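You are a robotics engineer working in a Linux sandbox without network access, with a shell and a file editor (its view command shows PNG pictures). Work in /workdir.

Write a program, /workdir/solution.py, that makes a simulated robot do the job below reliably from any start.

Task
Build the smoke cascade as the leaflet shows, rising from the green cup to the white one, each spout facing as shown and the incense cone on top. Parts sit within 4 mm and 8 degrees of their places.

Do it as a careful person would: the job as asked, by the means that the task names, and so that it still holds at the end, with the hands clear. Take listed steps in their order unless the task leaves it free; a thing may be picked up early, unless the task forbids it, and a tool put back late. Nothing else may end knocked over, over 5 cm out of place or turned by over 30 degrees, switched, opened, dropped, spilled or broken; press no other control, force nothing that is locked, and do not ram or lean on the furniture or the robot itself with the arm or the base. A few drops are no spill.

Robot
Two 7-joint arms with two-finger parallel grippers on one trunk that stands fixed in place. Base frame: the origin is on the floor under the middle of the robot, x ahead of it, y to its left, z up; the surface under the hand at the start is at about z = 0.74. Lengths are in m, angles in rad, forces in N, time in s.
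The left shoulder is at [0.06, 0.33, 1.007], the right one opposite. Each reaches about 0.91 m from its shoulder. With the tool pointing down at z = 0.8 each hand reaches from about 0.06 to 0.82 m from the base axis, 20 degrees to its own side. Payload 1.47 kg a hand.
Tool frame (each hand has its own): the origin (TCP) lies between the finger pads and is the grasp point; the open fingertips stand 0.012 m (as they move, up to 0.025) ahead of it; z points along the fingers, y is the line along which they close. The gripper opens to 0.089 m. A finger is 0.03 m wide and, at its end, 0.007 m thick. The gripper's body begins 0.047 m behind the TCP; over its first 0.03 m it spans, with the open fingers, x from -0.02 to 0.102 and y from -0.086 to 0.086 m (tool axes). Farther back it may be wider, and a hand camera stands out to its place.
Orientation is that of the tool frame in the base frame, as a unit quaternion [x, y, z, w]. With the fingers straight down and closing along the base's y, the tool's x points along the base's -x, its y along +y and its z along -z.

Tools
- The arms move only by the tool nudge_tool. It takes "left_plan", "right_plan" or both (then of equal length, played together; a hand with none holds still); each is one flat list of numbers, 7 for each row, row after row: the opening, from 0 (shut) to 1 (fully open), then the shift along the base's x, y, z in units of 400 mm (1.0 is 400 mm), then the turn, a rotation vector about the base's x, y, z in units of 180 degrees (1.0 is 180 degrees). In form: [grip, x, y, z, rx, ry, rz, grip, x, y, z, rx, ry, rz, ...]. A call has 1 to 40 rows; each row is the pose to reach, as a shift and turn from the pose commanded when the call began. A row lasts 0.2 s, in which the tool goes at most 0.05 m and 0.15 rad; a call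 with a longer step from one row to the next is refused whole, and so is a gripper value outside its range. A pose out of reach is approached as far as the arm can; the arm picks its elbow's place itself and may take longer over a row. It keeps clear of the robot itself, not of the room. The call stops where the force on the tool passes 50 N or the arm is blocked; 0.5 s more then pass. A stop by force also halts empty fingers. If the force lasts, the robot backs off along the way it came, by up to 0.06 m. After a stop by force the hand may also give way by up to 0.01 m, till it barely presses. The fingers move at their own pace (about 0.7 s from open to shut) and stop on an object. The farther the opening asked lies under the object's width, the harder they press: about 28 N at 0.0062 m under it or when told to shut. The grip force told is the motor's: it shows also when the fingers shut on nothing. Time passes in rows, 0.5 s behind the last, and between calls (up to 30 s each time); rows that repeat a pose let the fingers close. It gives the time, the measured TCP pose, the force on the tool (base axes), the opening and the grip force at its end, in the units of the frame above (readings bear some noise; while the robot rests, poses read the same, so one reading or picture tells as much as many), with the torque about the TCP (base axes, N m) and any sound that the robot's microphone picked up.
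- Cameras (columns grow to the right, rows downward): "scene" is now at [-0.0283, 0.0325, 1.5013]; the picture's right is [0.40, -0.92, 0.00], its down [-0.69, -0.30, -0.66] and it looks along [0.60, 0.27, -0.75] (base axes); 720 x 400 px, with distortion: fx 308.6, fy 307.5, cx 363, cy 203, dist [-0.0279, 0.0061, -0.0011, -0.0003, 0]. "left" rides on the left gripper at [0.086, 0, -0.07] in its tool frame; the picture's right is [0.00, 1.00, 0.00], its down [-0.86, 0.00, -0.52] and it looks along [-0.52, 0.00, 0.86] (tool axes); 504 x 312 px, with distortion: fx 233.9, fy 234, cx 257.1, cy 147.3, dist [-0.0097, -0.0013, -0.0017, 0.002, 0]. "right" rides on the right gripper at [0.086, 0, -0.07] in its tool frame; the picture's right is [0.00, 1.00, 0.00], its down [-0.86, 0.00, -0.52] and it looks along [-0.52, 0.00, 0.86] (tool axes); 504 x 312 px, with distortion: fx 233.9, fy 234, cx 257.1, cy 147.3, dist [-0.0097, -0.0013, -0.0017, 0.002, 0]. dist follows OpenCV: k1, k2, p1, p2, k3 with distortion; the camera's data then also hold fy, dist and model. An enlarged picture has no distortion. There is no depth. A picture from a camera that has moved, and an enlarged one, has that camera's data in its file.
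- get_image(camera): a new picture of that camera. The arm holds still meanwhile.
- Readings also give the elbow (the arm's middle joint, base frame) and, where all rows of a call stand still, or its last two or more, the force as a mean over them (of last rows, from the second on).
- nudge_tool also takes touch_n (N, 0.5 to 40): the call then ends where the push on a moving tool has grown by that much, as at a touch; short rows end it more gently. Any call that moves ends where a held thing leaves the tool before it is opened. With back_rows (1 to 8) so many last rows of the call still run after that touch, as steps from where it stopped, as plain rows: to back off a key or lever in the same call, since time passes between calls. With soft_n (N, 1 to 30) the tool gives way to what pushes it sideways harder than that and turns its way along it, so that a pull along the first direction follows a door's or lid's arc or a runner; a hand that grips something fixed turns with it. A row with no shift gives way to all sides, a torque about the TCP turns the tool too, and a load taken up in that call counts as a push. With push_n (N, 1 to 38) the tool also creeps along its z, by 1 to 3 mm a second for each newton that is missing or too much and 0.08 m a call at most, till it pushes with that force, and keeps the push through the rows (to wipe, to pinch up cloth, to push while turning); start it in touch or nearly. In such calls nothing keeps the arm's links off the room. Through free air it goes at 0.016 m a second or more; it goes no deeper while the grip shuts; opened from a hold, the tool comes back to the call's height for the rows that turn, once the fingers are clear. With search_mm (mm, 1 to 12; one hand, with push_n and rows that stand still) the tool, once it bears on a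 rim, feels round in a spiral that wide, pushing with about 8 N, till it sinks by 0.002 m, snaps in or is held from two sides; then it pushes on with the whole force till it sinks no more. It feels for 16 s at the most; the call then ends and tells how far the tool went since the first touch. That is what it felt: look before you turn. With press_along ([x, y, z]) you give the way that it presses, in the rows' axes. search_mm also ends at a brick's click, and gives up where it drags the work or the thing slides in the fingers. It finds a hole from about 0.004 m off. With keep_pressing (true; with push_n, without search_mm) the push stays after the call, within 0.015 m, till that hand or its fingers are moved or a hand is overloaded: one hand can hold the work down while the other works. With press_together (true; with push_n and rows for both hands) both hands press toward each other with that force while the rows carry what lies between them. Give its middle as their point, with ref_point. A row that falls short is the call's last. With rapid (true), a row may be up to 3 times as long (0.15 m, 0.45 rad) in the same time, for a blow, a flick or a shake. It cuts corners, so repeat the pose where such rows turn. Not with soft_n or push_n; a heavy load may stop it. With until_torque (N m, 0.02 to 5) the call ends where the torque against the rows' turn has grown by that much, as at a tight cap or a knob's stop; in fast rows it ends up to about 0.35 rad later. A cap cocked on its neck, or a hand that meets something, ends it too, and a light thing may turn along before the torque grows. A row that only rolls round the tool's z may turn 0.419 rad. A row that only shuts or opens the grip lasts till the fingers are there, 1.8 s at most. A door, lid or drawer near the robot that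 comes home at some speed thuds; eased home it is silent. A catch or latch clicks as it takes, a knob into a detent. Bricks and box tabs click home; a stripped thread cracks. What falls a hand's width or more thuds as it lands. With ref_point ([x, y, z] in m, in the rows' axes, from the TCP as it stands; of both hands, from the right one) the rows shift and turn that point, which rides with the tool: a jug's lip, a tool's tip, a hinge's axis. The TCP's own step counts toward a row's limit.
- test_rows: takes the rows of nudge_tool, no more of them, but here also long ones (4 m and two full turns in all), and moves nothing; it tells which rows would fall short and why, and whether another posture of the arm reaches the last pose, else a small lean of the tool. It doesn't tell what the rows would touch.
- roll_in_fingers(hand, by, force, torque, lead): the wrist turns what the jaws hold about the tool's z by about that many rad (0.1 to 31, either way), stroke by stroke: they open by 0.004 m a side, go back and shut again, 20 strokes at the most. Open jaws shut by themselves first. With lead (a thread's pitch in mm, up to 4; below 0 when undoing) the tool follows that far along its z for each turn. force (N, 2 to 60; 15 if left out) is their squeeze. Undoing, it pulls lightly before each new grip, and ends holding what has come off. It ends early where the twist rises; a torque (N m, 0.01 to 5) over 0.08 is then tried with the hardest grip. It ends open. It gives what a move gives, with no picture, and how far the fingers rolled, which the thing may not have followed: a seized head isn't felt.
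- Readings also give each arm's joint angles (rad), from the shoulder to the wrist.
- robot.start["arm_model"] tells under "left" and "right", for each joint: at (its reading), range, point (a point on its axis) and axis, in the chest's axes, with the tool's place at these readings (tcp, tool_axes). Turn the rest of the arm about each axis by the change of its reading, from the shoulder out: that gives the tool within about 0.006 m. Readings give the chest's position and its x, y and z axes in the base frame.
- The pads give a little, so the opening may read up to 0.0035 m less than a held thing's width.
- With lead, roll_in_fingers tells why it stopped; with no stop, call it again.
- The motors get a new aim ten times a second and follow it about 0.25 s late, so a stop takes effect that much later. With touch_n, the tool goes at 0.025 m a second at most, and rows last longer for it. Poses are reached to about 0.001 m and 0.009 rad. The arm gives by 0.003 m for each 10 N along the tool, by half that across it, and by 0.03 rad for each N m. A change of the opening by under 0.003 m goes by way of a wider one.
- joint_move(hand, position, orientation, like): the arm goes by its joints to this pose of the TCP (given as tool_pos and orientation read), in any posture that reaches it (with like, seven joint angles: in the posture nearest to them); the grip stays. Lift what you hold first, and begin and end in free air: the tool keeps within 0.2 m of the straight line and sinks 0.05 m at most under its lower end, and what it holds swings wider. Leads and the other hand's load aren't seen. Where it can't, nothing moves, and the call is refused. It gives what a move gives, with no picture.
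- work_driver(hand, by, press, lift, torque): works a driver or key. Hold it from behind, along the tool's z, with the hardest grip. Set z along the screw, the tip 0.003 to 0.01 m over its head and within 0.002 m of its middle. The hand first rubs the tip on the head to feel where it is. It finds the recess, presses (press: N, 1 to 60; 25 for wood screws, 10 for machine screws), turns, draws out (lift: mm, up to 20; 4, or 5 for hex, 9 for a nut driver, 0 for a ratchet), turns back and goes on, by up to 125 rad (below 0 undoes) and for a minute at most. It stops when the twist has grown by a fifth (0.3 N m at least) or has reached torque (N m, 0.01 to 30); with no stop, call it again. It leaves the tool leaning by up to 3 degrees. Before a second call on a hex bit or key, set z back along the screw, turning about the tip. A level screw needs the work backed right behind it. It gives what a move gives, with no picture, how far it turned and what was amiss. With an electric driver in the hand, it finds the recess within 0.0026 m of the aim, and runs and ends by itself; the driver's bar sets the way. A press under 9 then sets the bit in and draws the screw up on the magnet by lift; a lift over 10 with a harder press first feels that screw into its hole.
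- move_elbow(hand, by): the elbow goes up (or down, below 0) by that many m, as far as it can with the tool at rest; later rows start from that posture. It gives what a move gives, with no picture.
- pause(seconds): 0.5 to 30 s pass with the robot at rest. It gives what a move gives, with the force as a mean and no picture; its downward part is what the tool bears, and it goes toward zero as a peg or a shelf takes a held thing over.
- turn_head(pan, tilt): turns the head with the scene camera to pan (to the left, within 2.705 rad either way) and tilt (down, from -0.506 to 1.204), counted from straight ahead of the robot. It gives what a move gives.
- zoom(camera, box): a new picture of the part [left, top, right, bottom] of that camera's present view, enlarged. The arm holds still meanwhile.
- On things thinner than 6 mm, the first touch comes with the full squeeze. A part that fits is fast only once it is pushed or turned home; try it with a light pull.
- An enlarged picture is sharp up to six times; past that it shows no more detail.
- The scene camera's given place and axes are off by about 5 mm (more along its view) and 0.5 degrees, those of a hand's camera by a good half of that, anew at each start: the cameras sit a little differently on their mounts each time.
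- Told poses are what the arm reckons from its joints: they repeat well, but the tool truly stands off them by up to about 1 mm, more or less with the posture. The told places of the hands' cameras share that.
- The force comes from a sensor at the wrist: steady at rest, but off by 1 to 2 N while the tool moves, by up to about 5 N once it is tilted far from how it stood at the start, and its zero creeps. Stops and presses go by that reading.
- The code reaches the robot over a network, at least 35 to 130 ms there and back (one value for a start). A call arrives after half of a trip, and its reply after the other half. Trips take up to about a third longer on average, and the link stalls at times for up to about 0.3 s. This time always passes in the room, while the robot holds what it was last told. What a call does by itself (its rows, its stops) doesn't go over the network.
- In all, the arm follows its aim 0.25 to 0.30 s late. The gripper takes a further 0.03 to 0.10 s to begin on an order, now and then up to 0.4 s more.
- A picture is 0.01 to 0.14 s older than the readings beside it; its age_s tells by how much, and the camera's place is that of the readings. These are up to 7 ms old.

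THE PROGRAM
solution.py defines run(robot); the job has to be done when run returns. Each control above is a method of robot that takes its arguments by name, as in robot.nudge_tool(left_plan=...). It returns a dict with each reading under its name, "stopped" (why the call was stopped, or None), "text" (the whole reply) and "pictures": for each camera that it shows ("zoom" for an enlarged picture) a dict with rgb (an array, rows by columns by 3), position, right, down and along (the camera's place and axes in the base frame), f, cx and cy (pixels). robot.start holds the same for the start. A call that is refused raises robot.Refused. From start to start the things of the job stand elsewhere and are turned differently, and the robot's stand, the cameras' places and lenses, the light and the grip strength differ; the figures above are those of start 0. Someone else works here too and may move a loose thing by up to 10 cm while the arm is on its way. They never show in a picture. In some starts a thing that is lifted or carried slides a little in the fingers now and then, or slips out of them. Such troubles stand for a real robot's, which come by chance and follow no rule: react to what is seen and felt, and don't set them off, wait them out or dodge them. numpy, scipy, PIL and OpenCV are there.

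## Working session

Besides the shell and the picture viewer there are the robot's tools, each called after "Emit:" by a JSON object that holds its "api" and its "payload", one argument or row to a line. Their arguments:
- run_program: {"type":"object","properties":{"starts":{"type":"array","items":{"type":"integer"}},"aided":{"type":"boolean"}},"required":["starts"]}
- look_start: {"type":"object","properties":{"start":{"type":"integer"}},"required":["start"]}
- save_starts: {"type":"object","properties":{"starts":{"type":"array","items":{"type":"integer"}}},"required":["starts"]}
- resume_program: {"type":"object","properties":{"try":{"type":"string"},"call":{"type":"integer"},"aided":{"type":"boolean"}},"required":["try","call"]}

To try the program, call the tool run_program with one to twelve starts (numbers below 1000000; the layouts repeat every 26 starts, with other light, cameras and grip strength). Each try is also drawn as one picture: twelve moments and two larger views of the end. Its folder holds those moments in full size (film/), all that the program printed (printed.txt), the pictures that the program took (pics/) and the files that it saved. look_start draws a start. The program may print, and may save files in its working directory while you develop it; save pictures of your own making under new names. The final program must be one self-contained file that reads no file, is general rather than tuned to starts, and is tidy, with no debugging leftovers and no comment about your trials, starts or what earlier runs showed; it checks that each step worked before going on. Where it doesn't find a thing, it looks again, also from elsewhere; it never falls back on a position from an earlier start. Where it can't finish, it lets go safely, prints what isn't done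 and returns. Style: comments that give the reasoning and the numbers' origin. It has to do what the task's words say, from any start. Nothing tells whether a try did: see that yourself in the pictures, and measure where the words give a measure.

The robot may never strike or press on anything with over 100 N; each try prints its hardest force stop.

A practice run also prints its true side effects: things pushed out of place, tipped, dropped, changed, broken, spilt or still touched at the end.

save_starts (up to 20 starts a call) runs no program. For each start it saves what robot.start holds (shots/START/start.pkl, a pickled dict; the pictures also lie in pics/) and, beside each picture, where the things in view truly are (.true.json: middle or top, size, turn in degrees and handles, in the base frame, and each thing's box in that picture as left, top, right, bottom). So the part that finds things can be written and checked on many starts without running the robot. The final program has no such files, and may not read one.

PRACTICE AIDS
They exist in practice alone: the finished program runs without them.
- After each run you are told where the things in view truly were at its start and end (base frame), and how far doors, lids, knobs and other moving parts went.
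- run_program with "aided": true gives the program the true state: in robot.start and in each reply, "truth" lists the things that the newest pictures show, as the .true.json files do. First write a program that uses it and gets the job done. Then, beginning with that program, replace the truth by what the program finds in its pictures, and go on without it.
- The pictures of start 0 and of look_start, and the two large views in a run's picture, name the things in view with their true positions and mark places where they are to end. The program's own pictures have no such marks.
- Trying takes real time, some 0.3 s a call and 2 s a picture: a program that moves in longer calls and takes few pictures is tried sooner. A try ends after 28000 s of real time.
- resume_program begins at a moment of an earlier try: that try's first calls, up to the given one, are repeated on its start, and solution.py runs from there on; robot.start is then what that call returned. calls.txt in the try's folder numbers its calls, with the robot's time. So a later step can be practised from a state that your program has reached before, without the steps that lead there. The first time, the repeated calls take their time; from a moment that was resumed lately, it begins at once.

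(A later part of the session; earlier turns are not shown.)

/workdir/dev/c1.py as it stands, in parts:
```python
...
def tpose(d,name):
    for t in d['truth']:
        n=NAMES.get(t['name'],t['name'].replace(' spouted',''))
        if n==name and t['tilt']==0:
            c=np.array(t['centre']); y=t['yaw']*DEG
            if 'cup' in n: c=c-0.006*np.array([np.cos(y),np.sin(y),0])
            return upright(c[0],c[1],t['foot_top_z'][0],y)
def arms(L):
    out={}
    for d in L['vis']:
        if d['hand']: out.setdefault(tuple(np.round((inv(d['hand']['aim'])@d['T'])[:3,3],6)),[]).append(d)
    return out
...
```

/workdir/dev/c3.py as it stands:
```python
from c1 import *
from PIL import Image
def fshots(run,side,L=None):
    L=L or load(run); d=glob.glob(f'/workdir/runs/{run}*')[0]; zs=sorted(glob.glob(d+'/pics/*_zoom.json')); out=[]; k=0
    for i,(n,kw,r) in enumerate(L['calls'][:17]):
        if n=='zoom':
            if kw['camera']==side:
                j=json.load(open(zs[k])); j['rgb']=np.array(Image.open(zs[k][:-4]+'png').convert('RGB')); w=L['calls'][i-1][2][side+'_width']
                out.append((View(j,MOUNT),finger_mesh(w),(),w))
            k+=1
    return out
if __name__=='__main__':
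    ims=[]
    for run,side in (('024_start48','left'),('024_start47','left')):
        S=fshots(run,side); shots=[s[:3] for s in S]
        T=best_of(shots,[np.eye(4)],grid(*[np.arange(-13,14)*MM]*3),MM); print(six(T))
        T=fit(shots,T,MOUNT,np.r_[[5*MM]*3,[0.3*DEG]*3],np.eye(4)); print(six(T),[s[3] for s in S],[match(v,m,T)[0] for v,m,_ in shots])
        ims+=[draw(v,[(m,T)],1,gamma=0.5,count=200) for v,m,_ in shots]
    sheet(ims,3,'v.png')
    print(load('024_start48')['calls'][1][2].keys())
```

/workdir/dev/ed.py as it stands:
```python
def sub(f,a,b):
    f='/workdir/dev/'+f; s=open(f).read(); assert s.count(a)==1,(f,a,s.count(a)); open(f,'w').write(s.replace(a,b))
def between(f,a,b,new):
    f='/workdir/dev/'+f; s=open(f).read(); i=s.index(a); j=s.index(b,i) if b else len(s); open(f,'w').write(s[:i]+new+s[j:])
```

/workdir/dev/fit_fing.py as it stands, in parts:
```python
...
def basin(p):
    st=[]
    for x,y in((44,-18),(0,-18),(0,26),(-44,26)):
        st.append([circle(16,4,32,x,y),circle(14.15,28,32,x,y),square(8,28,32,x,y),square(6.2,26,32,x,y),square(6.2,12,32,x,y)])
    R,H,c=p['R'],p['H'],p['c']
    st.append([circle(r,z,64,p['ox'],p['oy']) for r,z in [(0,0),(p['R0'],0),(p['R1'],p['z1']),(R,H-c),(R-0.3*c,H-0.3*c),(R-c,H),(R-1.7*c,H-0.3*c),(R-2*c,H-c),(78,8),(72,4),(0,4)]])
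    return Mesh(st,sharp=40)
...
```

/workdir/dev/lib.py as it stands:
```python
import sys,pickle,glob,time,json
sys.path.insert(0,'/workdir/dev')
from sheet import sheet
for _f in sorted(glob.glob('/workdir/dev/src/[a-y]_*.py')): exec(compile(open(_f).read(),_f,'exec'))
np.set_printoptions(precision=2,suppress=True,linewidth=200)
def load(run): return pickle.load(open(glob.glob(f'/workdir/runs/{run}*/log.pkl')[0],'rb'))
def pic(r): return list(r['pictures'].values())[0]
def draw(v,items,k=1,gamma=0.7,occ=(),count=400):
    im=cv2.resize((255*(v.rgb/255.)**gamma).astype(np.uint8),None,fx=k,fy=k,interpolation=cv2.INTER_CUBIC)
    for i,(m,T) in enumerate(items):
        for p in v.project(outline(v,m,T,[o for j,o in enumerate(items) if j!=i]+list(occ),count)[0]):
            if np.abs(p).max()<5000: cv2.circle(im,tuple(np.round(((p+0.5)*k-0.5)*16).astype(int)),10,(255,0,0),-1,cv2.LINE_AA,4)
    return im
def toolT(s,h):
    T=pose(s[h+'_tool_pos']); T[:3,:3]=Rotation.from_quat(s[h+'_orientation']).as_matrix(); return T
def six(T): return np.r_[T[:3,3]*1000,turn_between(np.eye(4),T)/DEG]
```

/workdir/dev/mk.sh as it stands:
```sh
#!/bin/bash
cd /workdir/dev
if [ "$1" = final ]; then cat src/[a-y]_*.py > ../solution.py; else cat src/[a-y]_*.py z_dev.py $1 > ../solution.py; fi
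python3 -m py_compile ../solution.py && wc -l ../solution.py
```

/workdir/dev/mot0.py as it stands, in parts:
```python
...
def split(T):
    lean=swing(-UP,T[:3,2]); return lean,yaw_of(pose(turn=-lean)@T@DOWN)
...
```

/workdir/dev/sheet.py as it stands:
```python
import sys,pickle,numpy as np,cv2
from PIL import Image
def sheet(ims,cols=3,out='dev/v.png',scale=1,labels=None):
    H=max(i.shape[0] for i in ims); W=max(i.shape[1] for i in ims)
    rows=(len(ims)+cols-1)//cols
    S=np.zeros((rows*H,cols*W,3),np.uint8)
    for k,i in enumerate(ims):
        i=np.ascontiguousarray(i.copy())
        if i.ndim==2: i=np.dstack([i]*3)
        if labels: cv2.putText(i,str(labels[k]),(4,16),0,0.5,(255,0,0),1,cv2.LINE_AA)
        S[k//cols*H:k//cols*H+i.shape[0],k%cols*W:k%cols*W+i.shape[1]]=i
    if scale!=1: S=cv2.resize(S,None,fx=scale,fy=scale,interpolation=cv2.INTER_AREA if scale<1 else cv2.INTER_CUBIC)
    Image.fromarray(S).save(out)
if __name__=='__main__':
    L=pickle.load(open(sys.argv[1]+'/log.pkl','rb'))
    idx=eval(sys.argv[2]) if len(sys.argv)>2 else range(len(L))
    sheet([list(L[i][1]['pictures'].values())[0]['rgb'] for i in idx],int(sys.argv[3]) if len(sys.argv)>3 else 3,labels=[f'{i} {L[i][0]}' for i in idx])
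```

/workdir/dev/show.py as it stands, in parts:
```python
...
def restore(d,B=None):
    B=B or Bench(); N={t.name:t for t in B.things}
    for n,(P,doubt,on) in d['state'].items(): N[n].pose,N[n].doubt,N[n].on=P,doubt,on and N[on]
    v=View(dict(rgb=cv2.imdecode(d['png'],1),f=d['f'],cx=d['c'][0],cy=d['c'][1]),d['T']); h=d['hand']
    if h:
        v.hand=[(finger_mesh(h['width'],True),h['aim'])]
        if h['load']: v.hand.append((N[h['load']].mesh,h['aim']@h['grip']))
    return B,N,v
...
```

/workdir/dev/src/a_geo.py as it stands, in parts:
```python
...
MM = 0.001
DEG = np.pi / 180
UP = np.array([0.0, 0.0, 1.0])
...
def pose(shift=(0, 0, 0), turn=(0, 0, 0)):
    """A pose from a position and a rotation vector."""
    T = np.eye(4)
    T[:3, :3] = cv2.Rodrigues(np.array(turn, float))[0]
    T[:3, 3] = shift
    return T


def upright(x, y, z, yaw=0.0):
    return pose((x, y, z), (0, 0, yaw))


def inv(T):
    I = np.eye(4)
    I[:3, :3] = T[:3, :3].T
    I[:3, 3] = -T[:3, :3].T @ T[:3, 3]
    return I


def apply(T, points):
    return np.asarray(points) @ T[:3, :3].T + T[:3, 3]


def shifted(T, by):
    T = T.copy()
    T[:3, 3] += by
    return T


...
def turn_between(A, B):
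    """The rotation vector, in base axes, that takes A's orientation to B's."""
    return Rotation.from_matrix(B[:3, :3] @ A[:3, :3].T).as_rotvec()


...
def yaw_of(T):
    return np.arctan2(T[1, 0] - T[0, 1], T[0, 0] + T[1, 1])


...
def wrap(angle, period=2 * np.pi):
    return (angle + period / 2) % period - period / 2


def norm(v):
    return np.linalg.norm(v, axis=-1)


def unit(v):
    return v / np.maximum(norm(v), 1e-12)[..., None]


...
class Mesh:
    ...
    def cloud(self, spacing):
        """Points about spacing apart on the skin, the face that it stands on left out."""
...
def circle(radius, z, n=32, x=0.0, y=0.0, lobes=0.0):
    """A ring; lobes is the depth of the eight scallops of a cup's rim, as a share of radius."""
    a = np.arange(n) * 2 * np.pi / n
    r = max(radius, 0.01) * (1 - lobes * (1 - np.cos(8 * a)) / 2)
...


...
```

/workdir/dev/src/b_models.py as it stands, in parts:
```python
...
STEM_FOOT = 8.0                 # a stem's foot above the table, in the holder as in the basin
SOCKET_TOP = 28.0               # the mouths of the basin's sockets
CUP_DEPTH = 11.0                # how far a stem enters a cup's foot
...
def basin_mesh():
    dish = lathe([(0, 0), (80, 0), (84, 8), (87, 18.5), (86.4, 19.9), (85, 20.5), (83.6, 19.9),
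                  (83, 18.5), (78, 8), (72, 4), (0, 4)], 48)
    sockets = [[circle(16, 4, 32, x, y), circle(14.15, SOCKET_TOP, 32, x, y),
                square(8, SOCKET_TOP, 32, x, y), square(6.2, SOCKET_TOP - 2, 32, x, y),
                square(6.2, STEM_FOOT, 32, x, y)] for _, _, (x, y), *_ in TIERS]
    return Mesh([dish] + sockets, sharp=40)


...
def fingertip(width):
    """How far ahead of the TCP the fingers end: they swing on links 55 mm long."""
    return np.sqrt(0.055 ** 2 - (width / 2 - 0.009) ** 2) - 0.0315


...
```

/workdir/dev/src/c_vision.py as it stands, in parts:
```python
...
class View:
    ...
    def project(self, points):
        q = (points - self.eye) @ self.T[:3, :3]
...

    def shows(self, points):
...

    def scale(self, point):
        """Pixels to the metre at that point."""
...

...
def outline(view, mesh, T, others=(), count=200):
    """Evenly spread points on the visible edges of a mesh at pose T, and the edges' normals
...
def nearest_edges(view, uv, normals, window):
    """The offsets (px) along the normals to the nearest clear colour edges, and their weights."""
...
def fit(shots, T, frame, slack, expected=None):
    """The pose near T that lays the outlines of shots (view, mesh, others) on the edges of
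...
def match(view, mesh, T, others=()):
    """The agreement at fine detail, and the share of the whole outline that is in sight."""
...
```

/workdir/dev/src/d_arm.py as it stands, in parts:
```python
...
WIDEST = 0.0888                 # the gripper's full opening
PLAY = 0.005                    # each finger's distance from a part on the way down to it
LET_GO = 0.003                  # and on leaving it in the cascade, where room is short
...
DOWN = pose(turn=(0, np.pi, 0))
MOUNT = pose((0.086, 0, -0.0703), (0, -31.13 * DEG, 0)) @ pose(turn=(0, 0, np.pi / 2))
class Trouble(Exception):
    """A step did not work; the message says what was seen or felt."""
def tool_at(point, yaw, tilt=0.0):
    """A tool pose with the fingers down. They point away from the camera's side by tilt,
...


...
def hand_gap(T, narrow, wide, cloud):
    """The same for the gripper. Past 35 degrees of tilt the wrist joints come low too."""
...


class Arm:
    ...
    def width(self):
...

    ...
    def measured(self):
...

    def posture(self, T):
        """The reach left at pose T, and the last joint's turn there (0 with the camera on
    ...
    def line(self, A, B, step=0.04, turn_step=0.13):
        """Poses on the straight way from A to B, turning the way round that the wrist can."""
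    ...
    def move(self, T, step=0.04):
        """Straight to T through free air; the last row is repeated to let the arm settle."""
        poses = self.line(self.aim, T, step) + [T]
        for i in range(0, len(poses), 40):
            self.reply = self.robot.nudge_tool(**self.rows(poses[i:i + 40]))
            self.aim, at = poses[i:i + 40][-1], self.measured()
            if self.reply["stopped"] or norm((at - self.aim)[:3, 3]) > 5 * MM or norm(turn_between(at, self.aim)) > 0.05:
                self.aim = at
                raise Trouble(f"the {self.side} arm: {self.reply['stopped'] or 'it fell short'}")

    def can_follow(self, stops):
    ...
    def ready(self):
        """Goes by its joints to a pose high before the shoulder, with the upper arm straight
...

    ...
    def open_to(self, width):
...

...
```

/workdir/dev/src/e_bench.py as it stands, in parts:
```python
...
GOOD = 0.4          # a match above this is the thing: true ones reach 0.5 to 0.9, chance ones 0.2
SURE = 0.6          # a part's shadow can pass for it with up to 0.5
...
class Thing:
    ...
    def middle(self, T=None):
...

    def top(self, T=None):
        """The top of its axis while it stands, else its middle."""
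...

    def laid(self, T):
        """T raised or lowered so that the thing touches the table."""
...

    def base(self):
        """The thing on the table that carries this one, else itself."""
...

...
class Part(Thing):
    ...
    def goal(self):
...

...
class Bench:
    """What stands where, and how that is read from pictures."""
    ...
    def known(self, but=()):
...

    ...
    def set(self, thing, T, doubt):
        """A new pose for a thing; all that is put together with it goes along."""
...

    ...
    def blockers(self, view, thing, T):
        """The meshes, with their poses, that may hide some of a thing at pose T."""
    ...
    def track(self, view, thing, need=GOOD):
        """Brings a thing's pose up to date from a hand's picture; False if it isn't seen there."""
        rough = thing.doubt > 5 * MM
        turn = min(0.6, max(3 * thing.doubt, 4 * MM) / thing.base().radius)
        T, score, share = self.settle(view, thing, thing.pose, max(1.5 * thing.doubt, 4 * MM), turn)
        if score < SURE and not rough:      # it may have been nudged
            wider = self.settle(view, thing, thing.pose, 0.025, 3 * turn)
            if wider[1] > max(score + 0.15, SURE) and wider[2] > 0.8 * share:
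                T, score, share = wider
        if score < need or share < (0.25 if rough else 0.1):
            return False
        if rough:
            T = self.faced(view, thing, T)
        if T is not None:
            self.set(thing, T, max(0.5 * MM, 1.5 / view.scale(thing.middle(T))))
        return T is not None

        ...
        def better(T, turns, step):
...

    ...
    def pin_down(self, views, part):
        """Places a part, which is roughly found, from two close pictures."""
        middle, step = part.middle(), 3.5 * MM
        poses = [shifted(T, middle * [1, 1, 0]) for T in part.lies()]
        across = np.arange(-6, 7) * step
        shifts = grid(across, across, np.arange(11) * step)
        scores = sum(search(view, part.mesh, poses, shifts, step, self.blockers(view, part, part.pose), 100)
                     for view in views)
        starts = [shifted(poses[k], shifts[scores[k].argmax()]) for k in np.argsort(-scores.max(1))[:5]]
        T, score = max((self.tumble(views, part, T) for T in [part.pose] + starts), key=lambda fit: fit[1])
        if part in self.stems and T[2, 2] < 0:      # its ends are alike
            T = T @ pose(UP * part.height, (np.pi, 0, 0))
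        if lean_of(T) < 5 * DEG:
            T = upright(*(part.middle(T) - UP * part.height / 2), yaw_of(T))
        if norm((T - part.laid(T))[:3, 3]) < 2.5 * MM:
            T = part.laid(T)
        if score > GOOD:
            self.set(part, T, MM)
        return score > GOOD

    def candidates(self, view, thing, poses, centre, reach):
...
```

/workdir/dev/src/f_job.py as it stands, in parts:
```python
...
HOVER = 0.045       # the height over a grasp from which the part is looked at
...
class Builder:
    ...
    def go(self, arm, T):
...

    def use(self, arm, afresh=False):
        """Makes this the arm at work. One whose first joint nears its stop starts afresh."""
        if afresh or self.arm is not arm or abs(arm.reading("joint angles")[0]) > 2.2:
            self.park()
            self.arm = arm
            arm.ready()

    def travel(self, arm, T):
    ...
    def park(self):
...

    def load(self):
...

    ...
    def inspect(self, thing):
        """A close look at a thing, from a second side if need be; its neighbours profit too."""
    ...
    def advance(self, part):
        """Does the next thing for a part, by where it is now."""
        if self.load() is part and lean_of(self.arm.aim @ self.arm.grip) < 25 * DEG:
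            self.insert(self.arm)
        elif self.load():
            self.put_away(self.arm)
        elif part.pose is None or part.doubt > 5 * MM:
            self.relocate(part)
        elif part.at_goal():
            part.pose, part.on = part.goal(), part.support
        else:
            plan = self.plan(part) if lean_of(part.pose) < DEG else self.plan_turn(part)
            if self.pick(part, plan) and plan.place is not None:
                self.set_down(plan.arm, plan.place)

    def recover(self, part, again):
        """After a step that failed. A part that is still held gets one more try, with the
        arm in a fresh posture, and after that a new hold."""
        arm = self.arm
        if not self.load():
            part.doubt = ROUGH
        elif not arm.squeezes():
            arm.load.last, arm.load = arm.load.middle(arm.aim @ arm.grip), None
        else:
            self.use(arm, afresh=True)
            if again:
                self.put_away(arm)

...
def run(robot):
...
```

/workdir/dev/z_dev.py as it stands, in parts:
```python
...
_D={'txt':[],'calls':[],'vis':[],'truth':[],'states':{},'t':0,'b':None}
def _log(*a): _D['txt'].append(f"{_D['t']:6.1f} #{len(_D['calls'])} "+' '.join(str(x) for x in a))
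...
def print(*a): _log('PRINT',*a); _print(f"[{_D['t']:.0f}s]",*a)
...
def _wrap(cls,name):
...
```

View /workdir/dev/v.png

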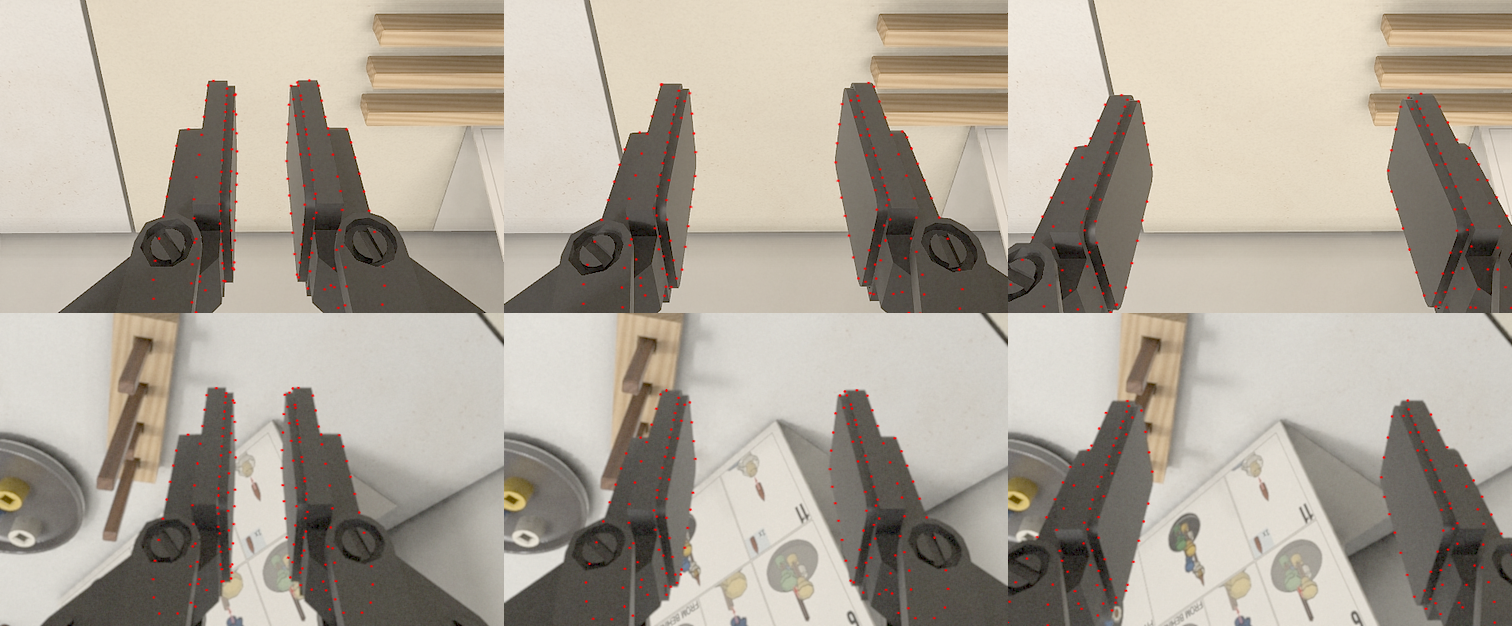

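```bash
cd /workdir/dev; cat > c4.py <<'E'
from c3 import *
def rows(view,mesh,T,others):
    """J wrt motion of the object in the camera frame (6) and f scale (1), robust weights, offsets"""
    pts,n=outline(view,mesh,T,others,500); ins=view.shows(pts); pts,n=pts[ins],n[ins]
    w_=max(2.,0.6*MM*view.scale(pts.mean(0))); uv=view.project(pts); off,w=nearest_edges(view,uv,n,w_)
    lever=pts-view.eye; moves=list(view.T[:3,:3].T)+[np.cross(a,lever) for a in view.T[:3,:3].T]
    J=np.column_stack([((view.project(pts+1e-6*m)-uv)*n).sum(1)*1e6 for m in moves]+[((uv-view.centre)*n).sum(1)])
    x=np.zeros(7)
    for k in range(8):
        ww=w/(1+(k>0)*((off-J@x)/(0.25*w_))**2); x=np.linalg.solve(J.T@(J*ww[:,None])+np.diag([1e4]*3+[1e2]*4),J.T@(ww*off))
    return J,off,ww*0.05/(0.1*MM*view.scale(pts.mean(0)))**2     # 0.1 mm noise, 20 points correlated
def twist(T,frame):
    G=inv(frame)@T@frame; return np.r_[G[:3,3],turn_between(np.eye(4),G)]
def adj(frame,other):
    """motion given in 'other' as motion in frame"""
    return np.array([twist(other@pose(1e-5*e[:3],1e-5*e[3:])@inv(other),frame) for e in np.eye(6)]).T*1e5
def info(J,y,w,N,sig):
    A=np.hstack([J,N]); H=A.T@(A*w[:,None]); g=A.T@(w*y); k=J.shape[1]; H[k:,k:]+=np.diag(1/np.array(sig)**2)
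    K=H[:k,k:]@np.linalg.inv(H[k:,k:]); return H[:k,:k]-K@H[k:,:k],g[:k]-K@g[k:]
if __name__=='__main__':
  B=Bench()
  for f in sorted(glob.glob(f'/workdir/runs/{sys.argv[1]}*/log.pkl')):
    L=pickle.load(open(f,'rb')); run=f.split('/')[3]
    for key,ds in arms(L).items():
        if len(ds)<25: continue
        mount=inv(ds[0]['hand']['aim'])@ds[0]['T']; H=np.zeros((7,7)); g=np.zeros(7); n=0
        for d in ds:
            if d['kind']!='track' or d['name']=='leaflet': continue
            T=tpose(d,d['name'])
            if T is None or norm((T-d['out'])[:3,3])>0.008: continue
            _,N,v=restore(d,B); t=N[d['name']]; oth=B.blockers(v,t,d['out']); P=d['out']
            if not t.period: T=upright(*T[:3,3],yaw_of(P))
            else: T=upright(*T[:3,3],yaw_of(P)+wrap(yaw_of(T)-yaw_of(P),t.period))
            P=fit([(v,t.mesh,oth)],P,pose(t.top(P)),np.array([.005,.005,.005,0,0,.02*(t.period>0)]))
            if match(v,t.mesh,P,oth)[0]<0.55: continue
            J,off,w=rows(v,t.mesh,P,oth); y=off+J[:,:6]@twist(P@inv(T),v.T)
            Nn=np.hstack([J[:,:6]@adj(v.T,pose(t.top(T))),J[:,:6]@adj(v.T,d['hand']['aim'])])
            h,gg=info(J,y,w,Nn,[.3*MM,.3*MM,.2*MM,.1*DEG,.1*DEG,1*DEG]+[.5*MM]*3+[.08*DEG]*3); H+=h; g+=gg; n+=1
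        # x: apparent motion of things in the camera frame, i.e. minus the camera's
        for name,sf in (('f fixed',1e-6),('f free ',0.03)):
            Pr=np.diag(1/np.r_[[.006]*3,[.6*DEG]*3,sf]**2); x=np.linalg.solve(H+Pr,g); s=np.sqrt(np.diag(np.linalg.inv(H+Pr))); k=np.r_[[1000]*3,[1/DEG]*3,100]
            print(run[-2:],n,name,(x*k).round(1),'+-',(s*k).round(1),'true mount',six(inv(MOUNT)@mount@inv(pose(x[:3],x[3:6]))).round(1))
E
python3 c4.py 024;  python3 c4.py 021 | grep fixed
```

```text
40 38 f fixed [ 0.4  0.4 -0.2 -0.2 -0.1  0.2 -0. ] +- [0.3 0.2 0.1 0.1 0.1 0.1 0. ] true mount [ 1.1  1.4 -4.4  0.2  0.2 -0.2]
40 38 f free  [ 0.4  0.4 -0.6 -0.2 -0.1  0.2 -0.2] +- [0.3 0.2 0.4 0.1 0.1 0.1 0.2] true mount [ 1.1  1.4 -4.   0.2  0.2 -0.2]
41 43 f fixed [ 0.3  0.9 -0.5 -0.1 -0.1  0.1 -0. ] +- [0.2 0.2 0.1 0.  0.  0.1 0. ] true mount [-0.  -0.3  3.4  0.3  0.4  0.1]
41 43 f free  [ 0.3  0.9 -0.6 -0.1 -0.1  0.1 -0. ] +- [0.2 0.2 0.4 0.  0.  0.1 0.2] true mount [-0.  -0.3  3.5  0.3  0.4  0.1]
45 30 f fixed [-0.2  1.4 -0.4  0.   0.1 -0.2  0. ] +- [0.3 0.2 0.1 0.1 0.1 0.1 0. ] true mount [ 1.3 -0.5 -2.3  0.1  0.1  0.2]
45 30 f free  [-0.2  1.4 -0.3  0.   0.1 -0.2  0.1] +- [0.3 0.2 0.5 0.1 0.1 0.1 0.2] true mount [ 1.3 -0.5 -2.4  0.1  0.1  0.2]
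47 48 f fixed [ 0.4  0.7 -0.9 -0.1  0.   0.2 -0. ] +- [0.2 0.2 0.1 0.  0.1 0.1 0. ] true mount [-2.5 -0.4 -3.   0.1  0.3 -0.2]
47 48 f free  [ 0.4  0.7 -1.5 -0.1  0.   0.2 -0.3] +- [0.2 0.2 0.4 0.  0.1 0.1 0.2] true mount [-2.5 -0.4 -2.4  0.1  0.3 -0.2]
48 24 f fixed [-0.5  0.6 -0.3 -0.1  0.1 -0.2  0. ] +- [0.3 0.2 0.1 0.1 0.1 0.2 0. ] true mount [ 2.   0.6 -1.9  0.2 -0.3  0. ]
48 24 f free  [-0.5  0.6 -0.2 -0.1  0.1 -0.2  0. ] +- [0.3 0.2 0.5 0.1 0.1 0.2 0.2] true mount [ 2.   0.6 -2.   0.2 -0.3  0. ]
48 37 f fixed [ 0.1  2.1 -0.6 -0.  -0.1  0.2 -0. ] +- [0.3 0.2 0.1 0.  0.1 0.1 0. ] true mount [-3.4 -3.  -0.3  0.   0.5  0. ]
48 37 f free  [ 0.1  2.  -2.9 -0.1 -0.1  0.2 -1.1] +- [0.3 0.2 0.5 0.1 0.1 0.1 0.2] true mount [-3.3 -2.9  2.   0.1  0.5  0. ]
49 45 f fixed [ 0.1  0.2 -0.7 -0.1 -0.1 -0.   0. ] +- [0.2 0.2 0.1 0.  0.  0.1 0. ] true mount [ 2.2 -0.6 -2.8  0.2  0.5 -0.1]
49 45 f free  [ 0.1  0.2 -0.1 -0.1 -0.1 -0.   0.3] +- [0.2 0.2 0.4 0.  0.  0.1 0.2] true mount [ 2.2 -0.6 -3.4  0.2  0.5 -0.1]
37 38 f fixed [-0.6  0.5 -1.1 -0.1  0.1 -0.1 -0. ] +- [0.2 0.2 0.1 0.  0.  0.1 0. ] true mount [-0.5 -0.7 -3.3 -0.  -0.  -0.1]
40 36 f fixed [-0.5  0.2  0.1 -0.2  0.1 -0.  -0. ] +- [0.2 0.2 0.1 0.  0.1 0.1 0. ] true mount [ 1.9  1.6 -4.6  0.2  0.   0.1]
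41 37 f fixed [-0.5  0.7  0.  -0.2  0.1 -0.2 -0. ] +- [0.2 0.2 0.1 0.  0.  0.1 0. ] true mount [ 0.7 -0.1  2.9  0.3  0.3  0.4]
43 30 f fixed [-0.   0.8 -0.4 -0.1  0.   0.   0. ] +- [0.3 0.2 0.1 0.1 0.1 0.1 0. ] true mount [-3.3  0.2 -4.3  0.  -0.2 -0.3]
43 18 f fixed [ 0.1  1.  -0.2  0.1 -0.   0.2 -0. ] +- [0.3 0.3 0.2 0.1 0.1 0.2 0. ] true mount [-2.7 -1.7 -3.5 -0.1  0.2 -0.1]
44 37 f fixed [-0.3  1.1 -0.5  0.2  0.1  0.1 -0. ] +- [0.2 0.2 0.1 0.  0.  0.1 0. ] true mount [ 0.  -1.8 -1.3 -0.4 -0.2 -0.1]
46 24 f fixed [ 0.9 -0.4 -0.4 -0.1 -0.2  0.2 -0. ] +- [0.2 0.2 0.1 0.1 0.1 0.1 0. ] true mount [-3.2  1.8 -7.   0.1  0.5 -0.2]
46 25 f fixed [-0.6  1.  -0.9 -0.1  0.2 -0.2  0. ] +- [0.3 0.2 0.1 0.1 0.1 0.1 0. ] true mount [ 0.7  1.8  2.2  0.2 -0.3  0.2]
48 20 f fixed [ 0.3  2.1 -0.3  0.  -0.1  0.  -0. ] +- [0.3 0.3 0.2 0.1 0.1 0.2 0. ] true mount [-3.6 -2.9 -0.6 -0.   0.5  0.1]
50 29 f fixed [-0.4  1.  -1.7 -0.   0.1 -0.1  0. ] +- [0.2 0.2 0.1 0.1 0.1 0.1 0. ] true mount [-3.4 -3.6  1.2  0.1 -0.   0.2]
50 19 f fixed [-0.2  0.9 -0.2 -0.2  0.1 -0.2 -0. ] +- [0.3 0.3 0.2 0.1 0.1 0.2 0. ] true mount [ 0.6  2.1 -1.1  0.3  0.   0.4]
```

```bash
cd /workdir/dev; cat >> lib.py <<'E'
def builder(run,call):
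    st=load(run)['states']; st=st[max(k for k in st if k<=call)]
    b=Builder(type('R',(),{'start':{**st['arms'][0]['reply'],'pictures':st['cams'],'head pan, tilt':[0,0]}})); N={t.name:t for t in b.bench.things}
    for n,(P,d,on,last) in st['things'].items(): N[n].pose,N[n].doubt,N[n].on,N[n].last=P,d,on and N[on],last
    b.spots=st['spots']
    for a,s in zip(b.arms,st['arms']):
        a.__dict__.update(s); a.load=s['load'] and N[s['load']]
        if st['arm']==a.side: b.arm=a
    return b,N
E
python3 - <<'E'
from lib import *
b,N=builder('024_start45',182); p=N['blue cup']; a=b.arms[0]
for t in b.bench.things: print(t.name,t.pose is not None and six(t.pose),t.doubt)
cl=b.bench.cloud([p])
for c,h in p.holds[:20]:
    T=p.pose@h; G=p.goal()@h
    print(round(c,1),np.array(a.posture(T)),np.array(a.posture(shifted(T,UP*HOVER))),hand_gap(T,p.width,p.width+2*PLAY,cl)*1000,'|',np.array(a.posture(G)),hand_gap(G,p.width,p.width+2*LET_GO,cl)*1000)
s=pickle.load(open('../shots/0/start.pkl','rb')); print(s['arm_model']['left'])
E
```

```text
basin [501.03 483.44 740.    -0.    -0.    53.26] 0.0009204822343774172
leaflet [576.9  569.38 740.     0.     0.    43.93] 0.02
stem holder [395.33 691.42 740.     0.    -0.   133.63] 0.0005
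shortest stem [541.78 507.92 748.    -0.    -0.    53.26] 0.0009204822343774172
green cup [541.78 507.92 787.     0.    -0.   -36.74] 0.0009204822343774172
short stem [515.46 472.67 748.    -0.    -0.    53.26] 0.0009204822343774172
yellow cup [515.46 472.67 811.    -0.    -0.    53.26] 0.0009204822343774172
long stem [480.2  498.99 748.     0.     0.    53.26] 0.0005
blue cup [ 346.3   391.02  740.     -0.      0.   -144.71] 0.02
longest stem [379.46 708.07 748.     0.    -0.   133.63] 0.0005
white cup [ 284.53  446.71  740.     -0.      0.   -135.82] 0.02
collar [602.24 258.26 740.    -0.     0.    -0.  ] 0.02
incense cone [772.84 268.98 740.     0.    -0.    -0.  ] 0.02
0.0 [ 0.02 -0.8 ] [ 0.03 -0.8 ] [-4.23 19.  ] | [ 0.19 -2.51] [  9.78 114.  ]
0.0 [ 0.02 -0.01] [ 0.03 -0.01] [-3.57 19.  ] | [ 0.19 -1.73] [  9.78 114.  ]
0.0 [0.02 3.13] [0.03 3.13] [-3.57 19.  ] | [0.19 1.42] [  9.78 114.  ]
0.0 [0.02 2.34] [0.03 2.34] [-4.23 19.  ] | [0.19 0.63] [  9.78 114.  ]
0.8 [ 0.05 -0.73] [ 0.05 -0.74] [-4.23 16.89] | [ 0.16 -2.48] [ 11.93 111.89]
0.8 [-0.01 -0.89] [ 0.   -0.88] [-4.23 16.89] | [ 0.22 -2.53] [  7.11 111.89]
0.8 [ 0.06 -0.01] [ 0.06 -0.01] [-3.54 16.89] | [ 0.19 -1.68] [ 11.93 111.89]
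0.8 [-0.02 -0.02] [-0.01 -0.01] [-3.57 16.89] | [ 0.2  -1.77] [  7.11 111.89]
0.8 [-0.02  3.13] [-0.01  3.13] [-3.57 16.89] | [0.2  1.37] [  7.11 111.89]
0.8 [0.06 3.13] [0.06 3.13] [-3.54 16.89] | [0.19 1.46] [ 11.93 111.89]
0.8 [-0.01  2.25] [0.   2.27] [-4.23 16.89] | [0.22 0.61] [  7.11 111.89]
0.8 [0.05 2.42] [0.05 2.4 ] [-4.23 16.89] | [0.16 0.66] [ 11.93 111.89]
1.6 [ 0.07 -0.67] [ 0.08 -0.7 ] [-4.53 14.92] | [ 0.13 -2.43] [ 13.66 109.92]
1.6 [-0.03 -1.02] [-0.02 -0.98] [-4.23 14.92] | [ 0.19 -2.54] [  4.52 109.92]
1.6 [ 0.09 -0.01] [ 0.1  -0.01] [-3.68 14.92] | [ 0.19 -1.63] [ 13.66 109.92]
1.6 [-0.05 -0.02] [-0.05 -0.02] [-5.93 14.92] | [ 0.21 -1.81] [  4.52 109.92]
1.6 [-0.05  3.12] [-0.05  3.12] [-5.93 14.92] | [0.21 1.33] [  4.52 109.92]
1.6 [0.09 3.13] [0.1  3.13] [-3.68 14.92] | [0.19 1.51] [ 13.66 109.92]
1.6 [-0.03  2.12] [-0.02  2.17] [-4.23 14.92] | [0.19 0.6 ] [  4.52 109.92]
1.6 [0.07 2.47] [0.08 2.45] [-4.53 14.92] | [0.13 0.71] [ 13.66 109.92]
{'at': [1.64619, -1.01316, -1.1123, 2.20784, -0.86481, 1.55893, -2.30261], 'range': [[-3.05433, 3.05433], [-2.02458, 2.05949], [-3.05433, 3.05433], [-0.05236, 3.15905], [-3.05433, 3.05433], [-1.65806, 3.10669], [-3.05433, 3.05433]], 'point': [[0.06, 0.33, 0.0], [0.06, 0.33, 0.0], [0.0787, 0.5779, 0.155], [0.1248, 0.5621, 0.1748], [0.3975, 0.3457, 0.2206], [0.3975, 0.3457, 0.2206], [0.4481, 0.2891, 0.1236]], 'axis': [[0.0, 0.0, -1.0], [0.9972, -0.0754, 0.0], [-0.064, -0.8461, -0.5291], [0.4771, 0.4398, -0.7609], [-0.6666, 0.7453, 0.0128], [0.7454, 0.6666, 0.0], [0.0006, -0.0008, 1.0]], 'slides': [False, False, False, False, False, False, False], 'tcp': [0.448, 0.2892, -0.0262], 'tool_axes': [[-1.0, 0.0021, 0.0006], [0.0021, 1.0, 0.0008], [-0.0006, 0.0008, -1.0]]}
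```

```bash
cd /workdir/dev; python3 - <<'E'
from ed import *
sub('src/b_models.py',"(width / 2 - 0.009) ** 2) - 0.0315","(width / 2 - 0.009) ** 2) - 0.0305")
# after a stop let the arm come to rest before its pose is taken over
sub('src/d_arm.py',"""            if self.reply["stopped"] or norm((at - self.aim)[:3, 3]) > 5 * MM or norm(turn_between(at, self.aim)) > 0.05:
                self.aim = at
                raise Trouble(f"the {self.side} arm: {self.reply['stopped'] or 'it fell short'}")
""","""            why = self.reply["stopped"]
            if why or norm((at - self.aim)[:3, 3]) > 5 * MM or norm(turn_between(at, self.aim)) > 0.05:
                self.reply = self.robot.pause(seconds=1)
                self.aim = self.measured()
                if self.load:       # a stop for a lost load comes half a second late
                    back = (poses[0] - self.aim)[:3, 3]
                    self.load.last = self.load.middle(self.aim @ self.grip) + unit(back) * min(norm(back), 0.1)
                raise Trouble(f"the {self.side} arm: {why or 'it fell short'}")
            if self.load:
                self.load.last = self.load.middle(self.aim @ self.grip)
""")
sub('src/f_job.py',"""            arm.load.last, arm.load = arm.load.middle(arm.aim @ arm.grip), None
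""","""            arm.load = None
""")
sub('src/f_job.py',"""            self.park()
            self.arm = arm
            arm.ready()
""","""            if self.load():         # it stays over the table
                self.go(arm, tool_at(np.r_[arm.aim[:2, 3], arm.rest[2, 3]], yaw_of(arm.aim @ DOWN)))
            else:
                self.park()
            self.arm = arm
            arm.ready()
""")
sub('src/e_bench.py',"share < (0.25 if rough else 0.1)","share < (0.25 if rough and thing is not self.leaflet else 0.1)")
sub('src/e_bench.py',"""        if norm((T - part.laid(T))[:3, 3]) < 2.5 * MM:
            T = part.laid(T)
        if score > GOOD:
            self.set(part, T, MM)
        return score > GOOD
""","""        # Two pictures give the height to about 4 mm; the table, or the basin's floor, does better.
        in_basin = norm((part.middle(T) - self.basin.middle())[:2]) < 0.085
        rests = shifted(part.laid(T), UP * BASIN_FLOOR * MM * in_basin)
        if score > SURE:
            self.set(part, rests if abs(T[2, 3] - rests[2, 3]) < 6 * MM else T, MM)
        return score > SURE
""")
sub('src/b_models.py',"SOCKET_TOP = 28.0 ","BASIN_FLOOR = 4.0\nSOCKET_TOP = 28.0 ")
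sub('src/b_models.py',"(72, 4), (0, 4)], 48)","(72, BASIN_FLOOR), (0, BASIN_FLOOR)], 48)")
sub('src/b_models.py',"circle(16, 4, 32, x, y)","circle(16, BASIN_FLOOR, 32, x, y)")
sub('src/f_job.py',"""        else:
            plan = self.plan(part) if""","""        else:
            for other in self.bench.known([part]):      # the hand needs to know its neighbours well
                if other.doubt > 5 * MM and norm(apply(other.pose, other.skin) - part.middle()).min() < 0.09:
                    self.inspect(other.base())
            plan = self.plan(part) if""")
E
cat > x6.py <<'E'
# deliberate drops on the way: every part once, at a random distance after lift-off
import random
DROP_P=1.0; DROP_MAX=0.30
def _drops(robot): 
    if 'rnd' not in _D: _D['rnd']=random.Random(int(sum(robot.start['left_joint angles'])*1e4)+SEED); _D['drop']={}
    return _D['rnd']
SEED=1
@_wrap(Arm,'move')
def _(f,s,T,step=0.04):
    r=_drops(s.robot); p=s.load
    if p is not None:
        D=_D['drop']
        if p.name not in D: D[p.name]=r.uniform(0.04,DROP_MAX) if r.random()<DROP_P else 1e9
        d=norm((T-s.aim)[:3,3])
        if D[p.name]<d and step==0.04:
            poses=s.line(s.aim,T,step); k=int(D[p.name]/d*len(poses)); D[p.name]=1e9; poses=(poses+[T]*3)[:k+3]
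            rows=s.rows(poses); v=rows[s.side+'_plan']
            for i in range(k,len(poses)): v[7*i]=min(1,(s.width()+0.008)/WIDEST)
            s.reply=s.robot.nudge_tool(**rows); s.aim=poses[-1]; s.robot.pause(seconds=1); s.open_to(s.opening)
            P=poses[k]@s.grip; p.last=p.middle(P); _log('DROP',p.name,'at',p.last*1000,'basin',norm((p.last-_D['b'].bench.basin.middle())[:2])*1000)
            raise Trouble('dropped')
        D[p.name]-=d*(step==0.04)
    return f(s,T,step)
@_wrap(Builder,'insert')
def _(f,s,arm):
    try: return f(s,arm)
    finally: _D['drop'][arm.load.name if arm.load else '']=1e9
@_wrap(Arm,'ease')
def _(f,s,*a): _D['drop'][s.load.name]=1e9; return f(s,*a)
_print0=_print
def _print(*a):
    if 'dropped' not in a[-1]: _print0(*[str(x)[:110] for x in a])
E
./mk.sh x6.py
```

```text
1777 ../solution.py
```

Emit:
{"api": "run_program", "payload": {
  "starts": [27,30,36,45],
  "aided": true
}}

```text
start 27: the program ran to its end; ended at 1465 s after 954 calls; force stops 0; side effects: none; picture: runs/025_start27/film.png
truly, at the start (base frame, m): black basin middle [0.533, 0.076, 0.753], turned 177.0 degrees; shortest stem middle [0.689, 0.221, 0.773], turned -84.0 degrees; green spouted cup middle [0.474, -0.322, 0.756], turned -121.0 degrees; short stem middle [0.68, 0.312, 0.785], turned -84.0 degrees; yellow spouted cup middle [0.691, 0.082, 0.756], turned -146.0 degrees; long stem middle [0.693, 0.175, 0.797], turned -84.0 degrees; blue spouted cup middle [0.478, -0.15, 0.756], turned -138.0 degrees; longest stem middle [0.684, 0.267, 0.809], turned -84.0 degrees; white spouted cup middle [0.77, 0.301, 0.756], turned -88.0 degrees; brass cone collar middle [0.589, -0.097, 0.753], turned 38.0 degrees; incense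 cone middle [0.704, -0.149, 0.758], turned -106.0 degrees; raw paste bar middle [0.452, 0.845, 0.746], turned -90.0 degrees; raw paste bar middle [0.405, 0.845, 0.746], turned -90.0 degrees; raw paste bar middle [0.499, 0.845, 0.746], turned -90.0 degrees; raw paste bar middle [0.546, 0.845, 0.746], turned -90.0 degrees; wooden punch middle [0.595, 0.845, 0.756], turned -90.0 degrees
truly, at the end (base frame, m): black basin middle [0.533, 0.076, 0.753], turned 177.0 degrees; shortest stem middle [0.49, 0.097, 0.773], turned -93.0 degrees; green spouted cup middle [0.491, 0.104, 0.803], turned 87.0 degrees; short stem middle [0.534, 0.094, 0.785], turned -94.0 degrees; yellow spouted cup middle [0.528, 0.095, 0.827], turned 176.0 degrees; long stem middle [0.531, 0.05, 0.797], turned -4.0 degrees; blue spouted cup middle [0.532, 0.057, 0.851], turned 86.0 degrees; longest stem middle [0.576, 0.048, 0.809], turned 87.0 degrees; white spouted cup middle [0.569, 0.048, 0.875], turned 179.0 degrees; brass cone collar middle [0.575, 0.048, 0.89], turned 45.0 degrees; incense cone middle [0.575, 0.049, 0.916], turned -85.0 degrees
[1083s] Trying again: the longest stem does not go home.
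[1465s] The smoke cascade is built.

start 30: the program ran to its end; ended at 205 s after 112 calls; force stops 0; side effects: none; picture: runs/025_start30/film.png
truly, at the start (base frame, m): black basin middle [0.654, 0.03, 0.753], turned -89.0 degrees; shortest stem middle [0.677, 0.256, 0.773], turned -103.0 degrees; green spouted cup middle [0.601, -0.247, 0.756], turned -119.0 degrees; short stem middle [0.698, 0.345, 0.785], turned -103.0 degrees; yellow spouted cup middle [0.468, 0.01, 0.756], turned -93.0 degrees; long stem middle [0.667, 0.211, 0.797], turned -103.0 degrees; blue spouted cup middle [0.57, -0.141, 0.756], turned 161.0 degrees; longest stem middle [0.688, 0.301, 0.809], turned -103.0 degrees; white spouted cup middle [0.581, 0.291, 0.756], turned -24.0 degrees; brass cone collar middle [0.642, -0.364, 0.753], turned -153.0 degrees; incense cone middle [0.713, -0.121, 0.758], turned -159.0 degrees; raw paste bar middle [0.452, 0.845, 0.746], turned -90.0 degrees; raw paste bar middle [0.405, 0.845, 0.746], turned -90.0 degrees; raw paste bar middle [0.499, 0.845, 0.746], turned -90.0 degrees; raw paste bar middle [0.546, 0.845, 0.746], turned -90.0 degrees; wooden punch middle [0.595, 0.845, 0.756], turned -90.0 degrees
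truly, at the end (base frame, m): black basin middle [0.654, 0.03, 0.753], turned -89.0 degrees; shortest stem middle [0.69, 0.276, 0.77], turned 60.0 degrees; green spouted cup middle [0.601, -0.247, 0.756], turned -119.0 degrees; short stem middle [0.698, 0.345, 0.785], turned -103.0 degrees; yellow spouted cup middle [0.468, 0.01, 0.756], turned -93.0 degrees; long stem middle [0.667, 0.211, 0.797], turned -103.0 degrees; blue spouted cup middle [0.57, -0.141, 0.756], turned 161.0 degrees; longest stem middle [0.688, 0.301, 0.809], turned -103.0 degrees; white spouted cup middle [0.581, 0.291, 0.756], turned -24.0 degrees; brass cone collar middle [0.642, -0.364, 0.753], turned -153.0 degrees; incense cone middle [0.713, -0.121, 0.758], turned -159.0 degrees
[90s] Trying again: the shortest stem lies where no hold on it is free and in reach.
[114s] Trying again: the shortest stem lies where no hold on it is free and in reach.
[138s] Trying again: the shortest stem lies where no hold on it is free and in reach.
[163s] Trying again: the shortest stem lies where no hold on it is free and in reach.
[187s] Trying again: the shortest stem lies where no hold on it is free and in reach.
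[199s] Stopped: the shortest stem lies where no hold on it is free and in reach.
[205s] Not fitted: shortest stem, green cup, short stem, yellow cup, long stem, blue cup, longest stem, white cup, co

start 36: the program ran to its end; ended at 379 s after 246 calls; force stops 0; side effects: none; picture: runs/025_start36/film.png
truly, at the start (base frame, m): black basin middle [0.497, -0.009, 0.753], turned -179.0 degrees; shortest stem middle [0.471, 0.181, 0.773], turned -79.0 degrees; green spouted cup middle [0.343, -0.058, 0.756], turned 72.0 degrees; short stem middle [0.453, 0.271, 0.785], turned -79.0 degrees; yellow spouted cup middle [0.369, 0.219, 0.756], turned 109.0 degrees; long stem middle [0.48, 0.136, 0.797], turned -79.0 degrees; blue spouted cup middle [0.435, -0.27, 0.756], turned -36.0 degrees; longest stem middle [0.462, 0.226, 0.809], turned -79.0 degrees; white spouted cup middle [0.693, 0.349, 0.756], turned 98.0 degrees; brass cone collar middle [0.296, -0.298, 0.753], turned -179.0 degrees; incense cone middle [0.328, -0.178, 0.758], turned 10.0 degrees; leaflet middle [0.708, -0.002, 0.873], turned -92.0 degrees; stem holder middle [0.467, 0.204, 0.752], turned -79.0 degrees
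truly, at the end (base frame, m): black basin middle [0.497, -0.008, 0.753], turned -179.0 degrees; shortest stem middle [0.452, 0.01, 0.773], turned -90.0 degrees; green spouted cup middle [0.453, 0.016, 0.803], turned 90.0 degrees; short stem middle [0.5, 0.059, 0.764], turned 91.0 degrees; yellow spouted cup middle [0.369, 0.219, 0.756], turned 109.0 degrees; long stem middle [0.48, 0.136, 0.797], turned -79.0 degrees; blue spouted cup middle [0.435, -0.27, 0.756], turned -36.0 degrees; longest stem middle [0.462, 0.226, 0.809], turned -79.0 degrees; white spouted cup middle [0.693, 0.349, 0.756], turned 98.0 degrees; brass cone collar middle [0.296, -0.298, 0.753], turned -179.0 degrees; incense cone middle [0.328, -0.178, 0.758], turned 10.0 degrees
[260s] Trying again: the hand met something on its way down to the short stem.
[283s] Trying again: the hand met something on its way down to the short stem.
[306s] Trying again: the hand met something on its way down to the short stem.
[329s] Trying again: the hand met something on its way down to the short stem.
[351s] Trying again: the hand met something on its way down to the short stem.
[374s] Stopped: the hand met something on its way down to the short stem.
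[379s] Not fitted: short stem, yellow cup, long stem, blue cup, longest stem, white cup, collar, incense cone.

start 45: the program ran to its end; ended at 1154 s after 622 calls; force stops 3, the hardest at 65 N; side effects: none; picture: runs/025_start45/film.png
truly, at the start (base frame, m): black basin middle [0.499, 0.483, 0.753], turned 54.0 degrees; shortest stem middle [0.413, 0.673, 0.773], turned -46.0 degrees; green spouted cup middle [0.617, 0.137, 0.756], turned -179.0 degrees; short stem middle [0.349, 0.739, 0.785], turned -46.0 degrees; long stem middle [0.445, 0.639, 0.797], turned -46.0 degrees; blue spouted cup middle [0.34, 0.389, 0.756], turned -146.0 degrees; longest stem middle [0.381, 0.706, 0.809], turned -46.0 degrees; white spouted cup middle [0.285, 0.442, 0.756], turned -136.0 degrees; brass cone collar middle [0.612, 0.256, 0.753], turned -19.0 degrees; incense cone middle [0.785, 0.267, 0.758], turned -31.0 degrees; stem holder middle [0.397, 0.689, 0.752], turned -46.0 degrees; leaflet middle [0.659, 0.628, 0.873], turned -46.0 degrees
truly, at the end (base frame, m): black basin middle [0.499, 0.483, 0.753], turned 54.0 degrees; shortest stem middle [0.539, 0.509, 0.773], turned -126.0 degrees; green spouted cup middle [0.544, 0.505, 0.803], turned -35.0 degrees; short stem middle [0.513, 0.473, 0.785], turned -126.0 degrees; yellow spouted cup middle [0.516, 0.478, 0.827], turned 55.0 degrees; long stem middle [0.477, 0.499, 0.797], turned 54.0 degrees; blue spouted cup middle [0.484, 0.459, 0.765], turned -62.0 degrees; longest stem middle [0.38, 0.708, 0.809], turned -47.0 degrees; white spouted cup middle [0.285, 0.442, 0.756], turned -136.0 degrees; brass cone collar middle [0.613, 0.256, 0.753], turned -19.0 degrees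; incense cone middle [0.785, 0.267, 0.758], turned -31.0 degrees; stem holder middle [0.396, 0.691, 0.752], turned -47.0 degrees
[71s] Trying again: the shortest stem lies where no hold on it is free and in reach.
[95s] Trying again: the hand met something on its way down to the shortest stem.
[106s] Trying again: the shortest stem lies where no hold on it is free and in reach.
[126s] Trying again: the hand met something on its way down to the shortest stem.
[901s] Trying again: the blue cup is not to be seen.
[1094s] Trying again: the blue cup is not to be seen.
[1103s] Trying again: the left arm: stopped in row 4 (left hand): the force on the tool passed its limit at 50 N (the 
[1134s] Trying again: the left arm: stopped in row 10 (left hand): the force on the tool passed its limit at 50 N (the
[1146s] Trying again: the left arm: it fell short.
[1150s] Stopped: the left arm: stopped in row 6 (left hand): the force on the tool passed its limit at 65 N (the readi
[1154s] Not fitted: blue cup, longest stem, white cup, collar, incense cone.
```

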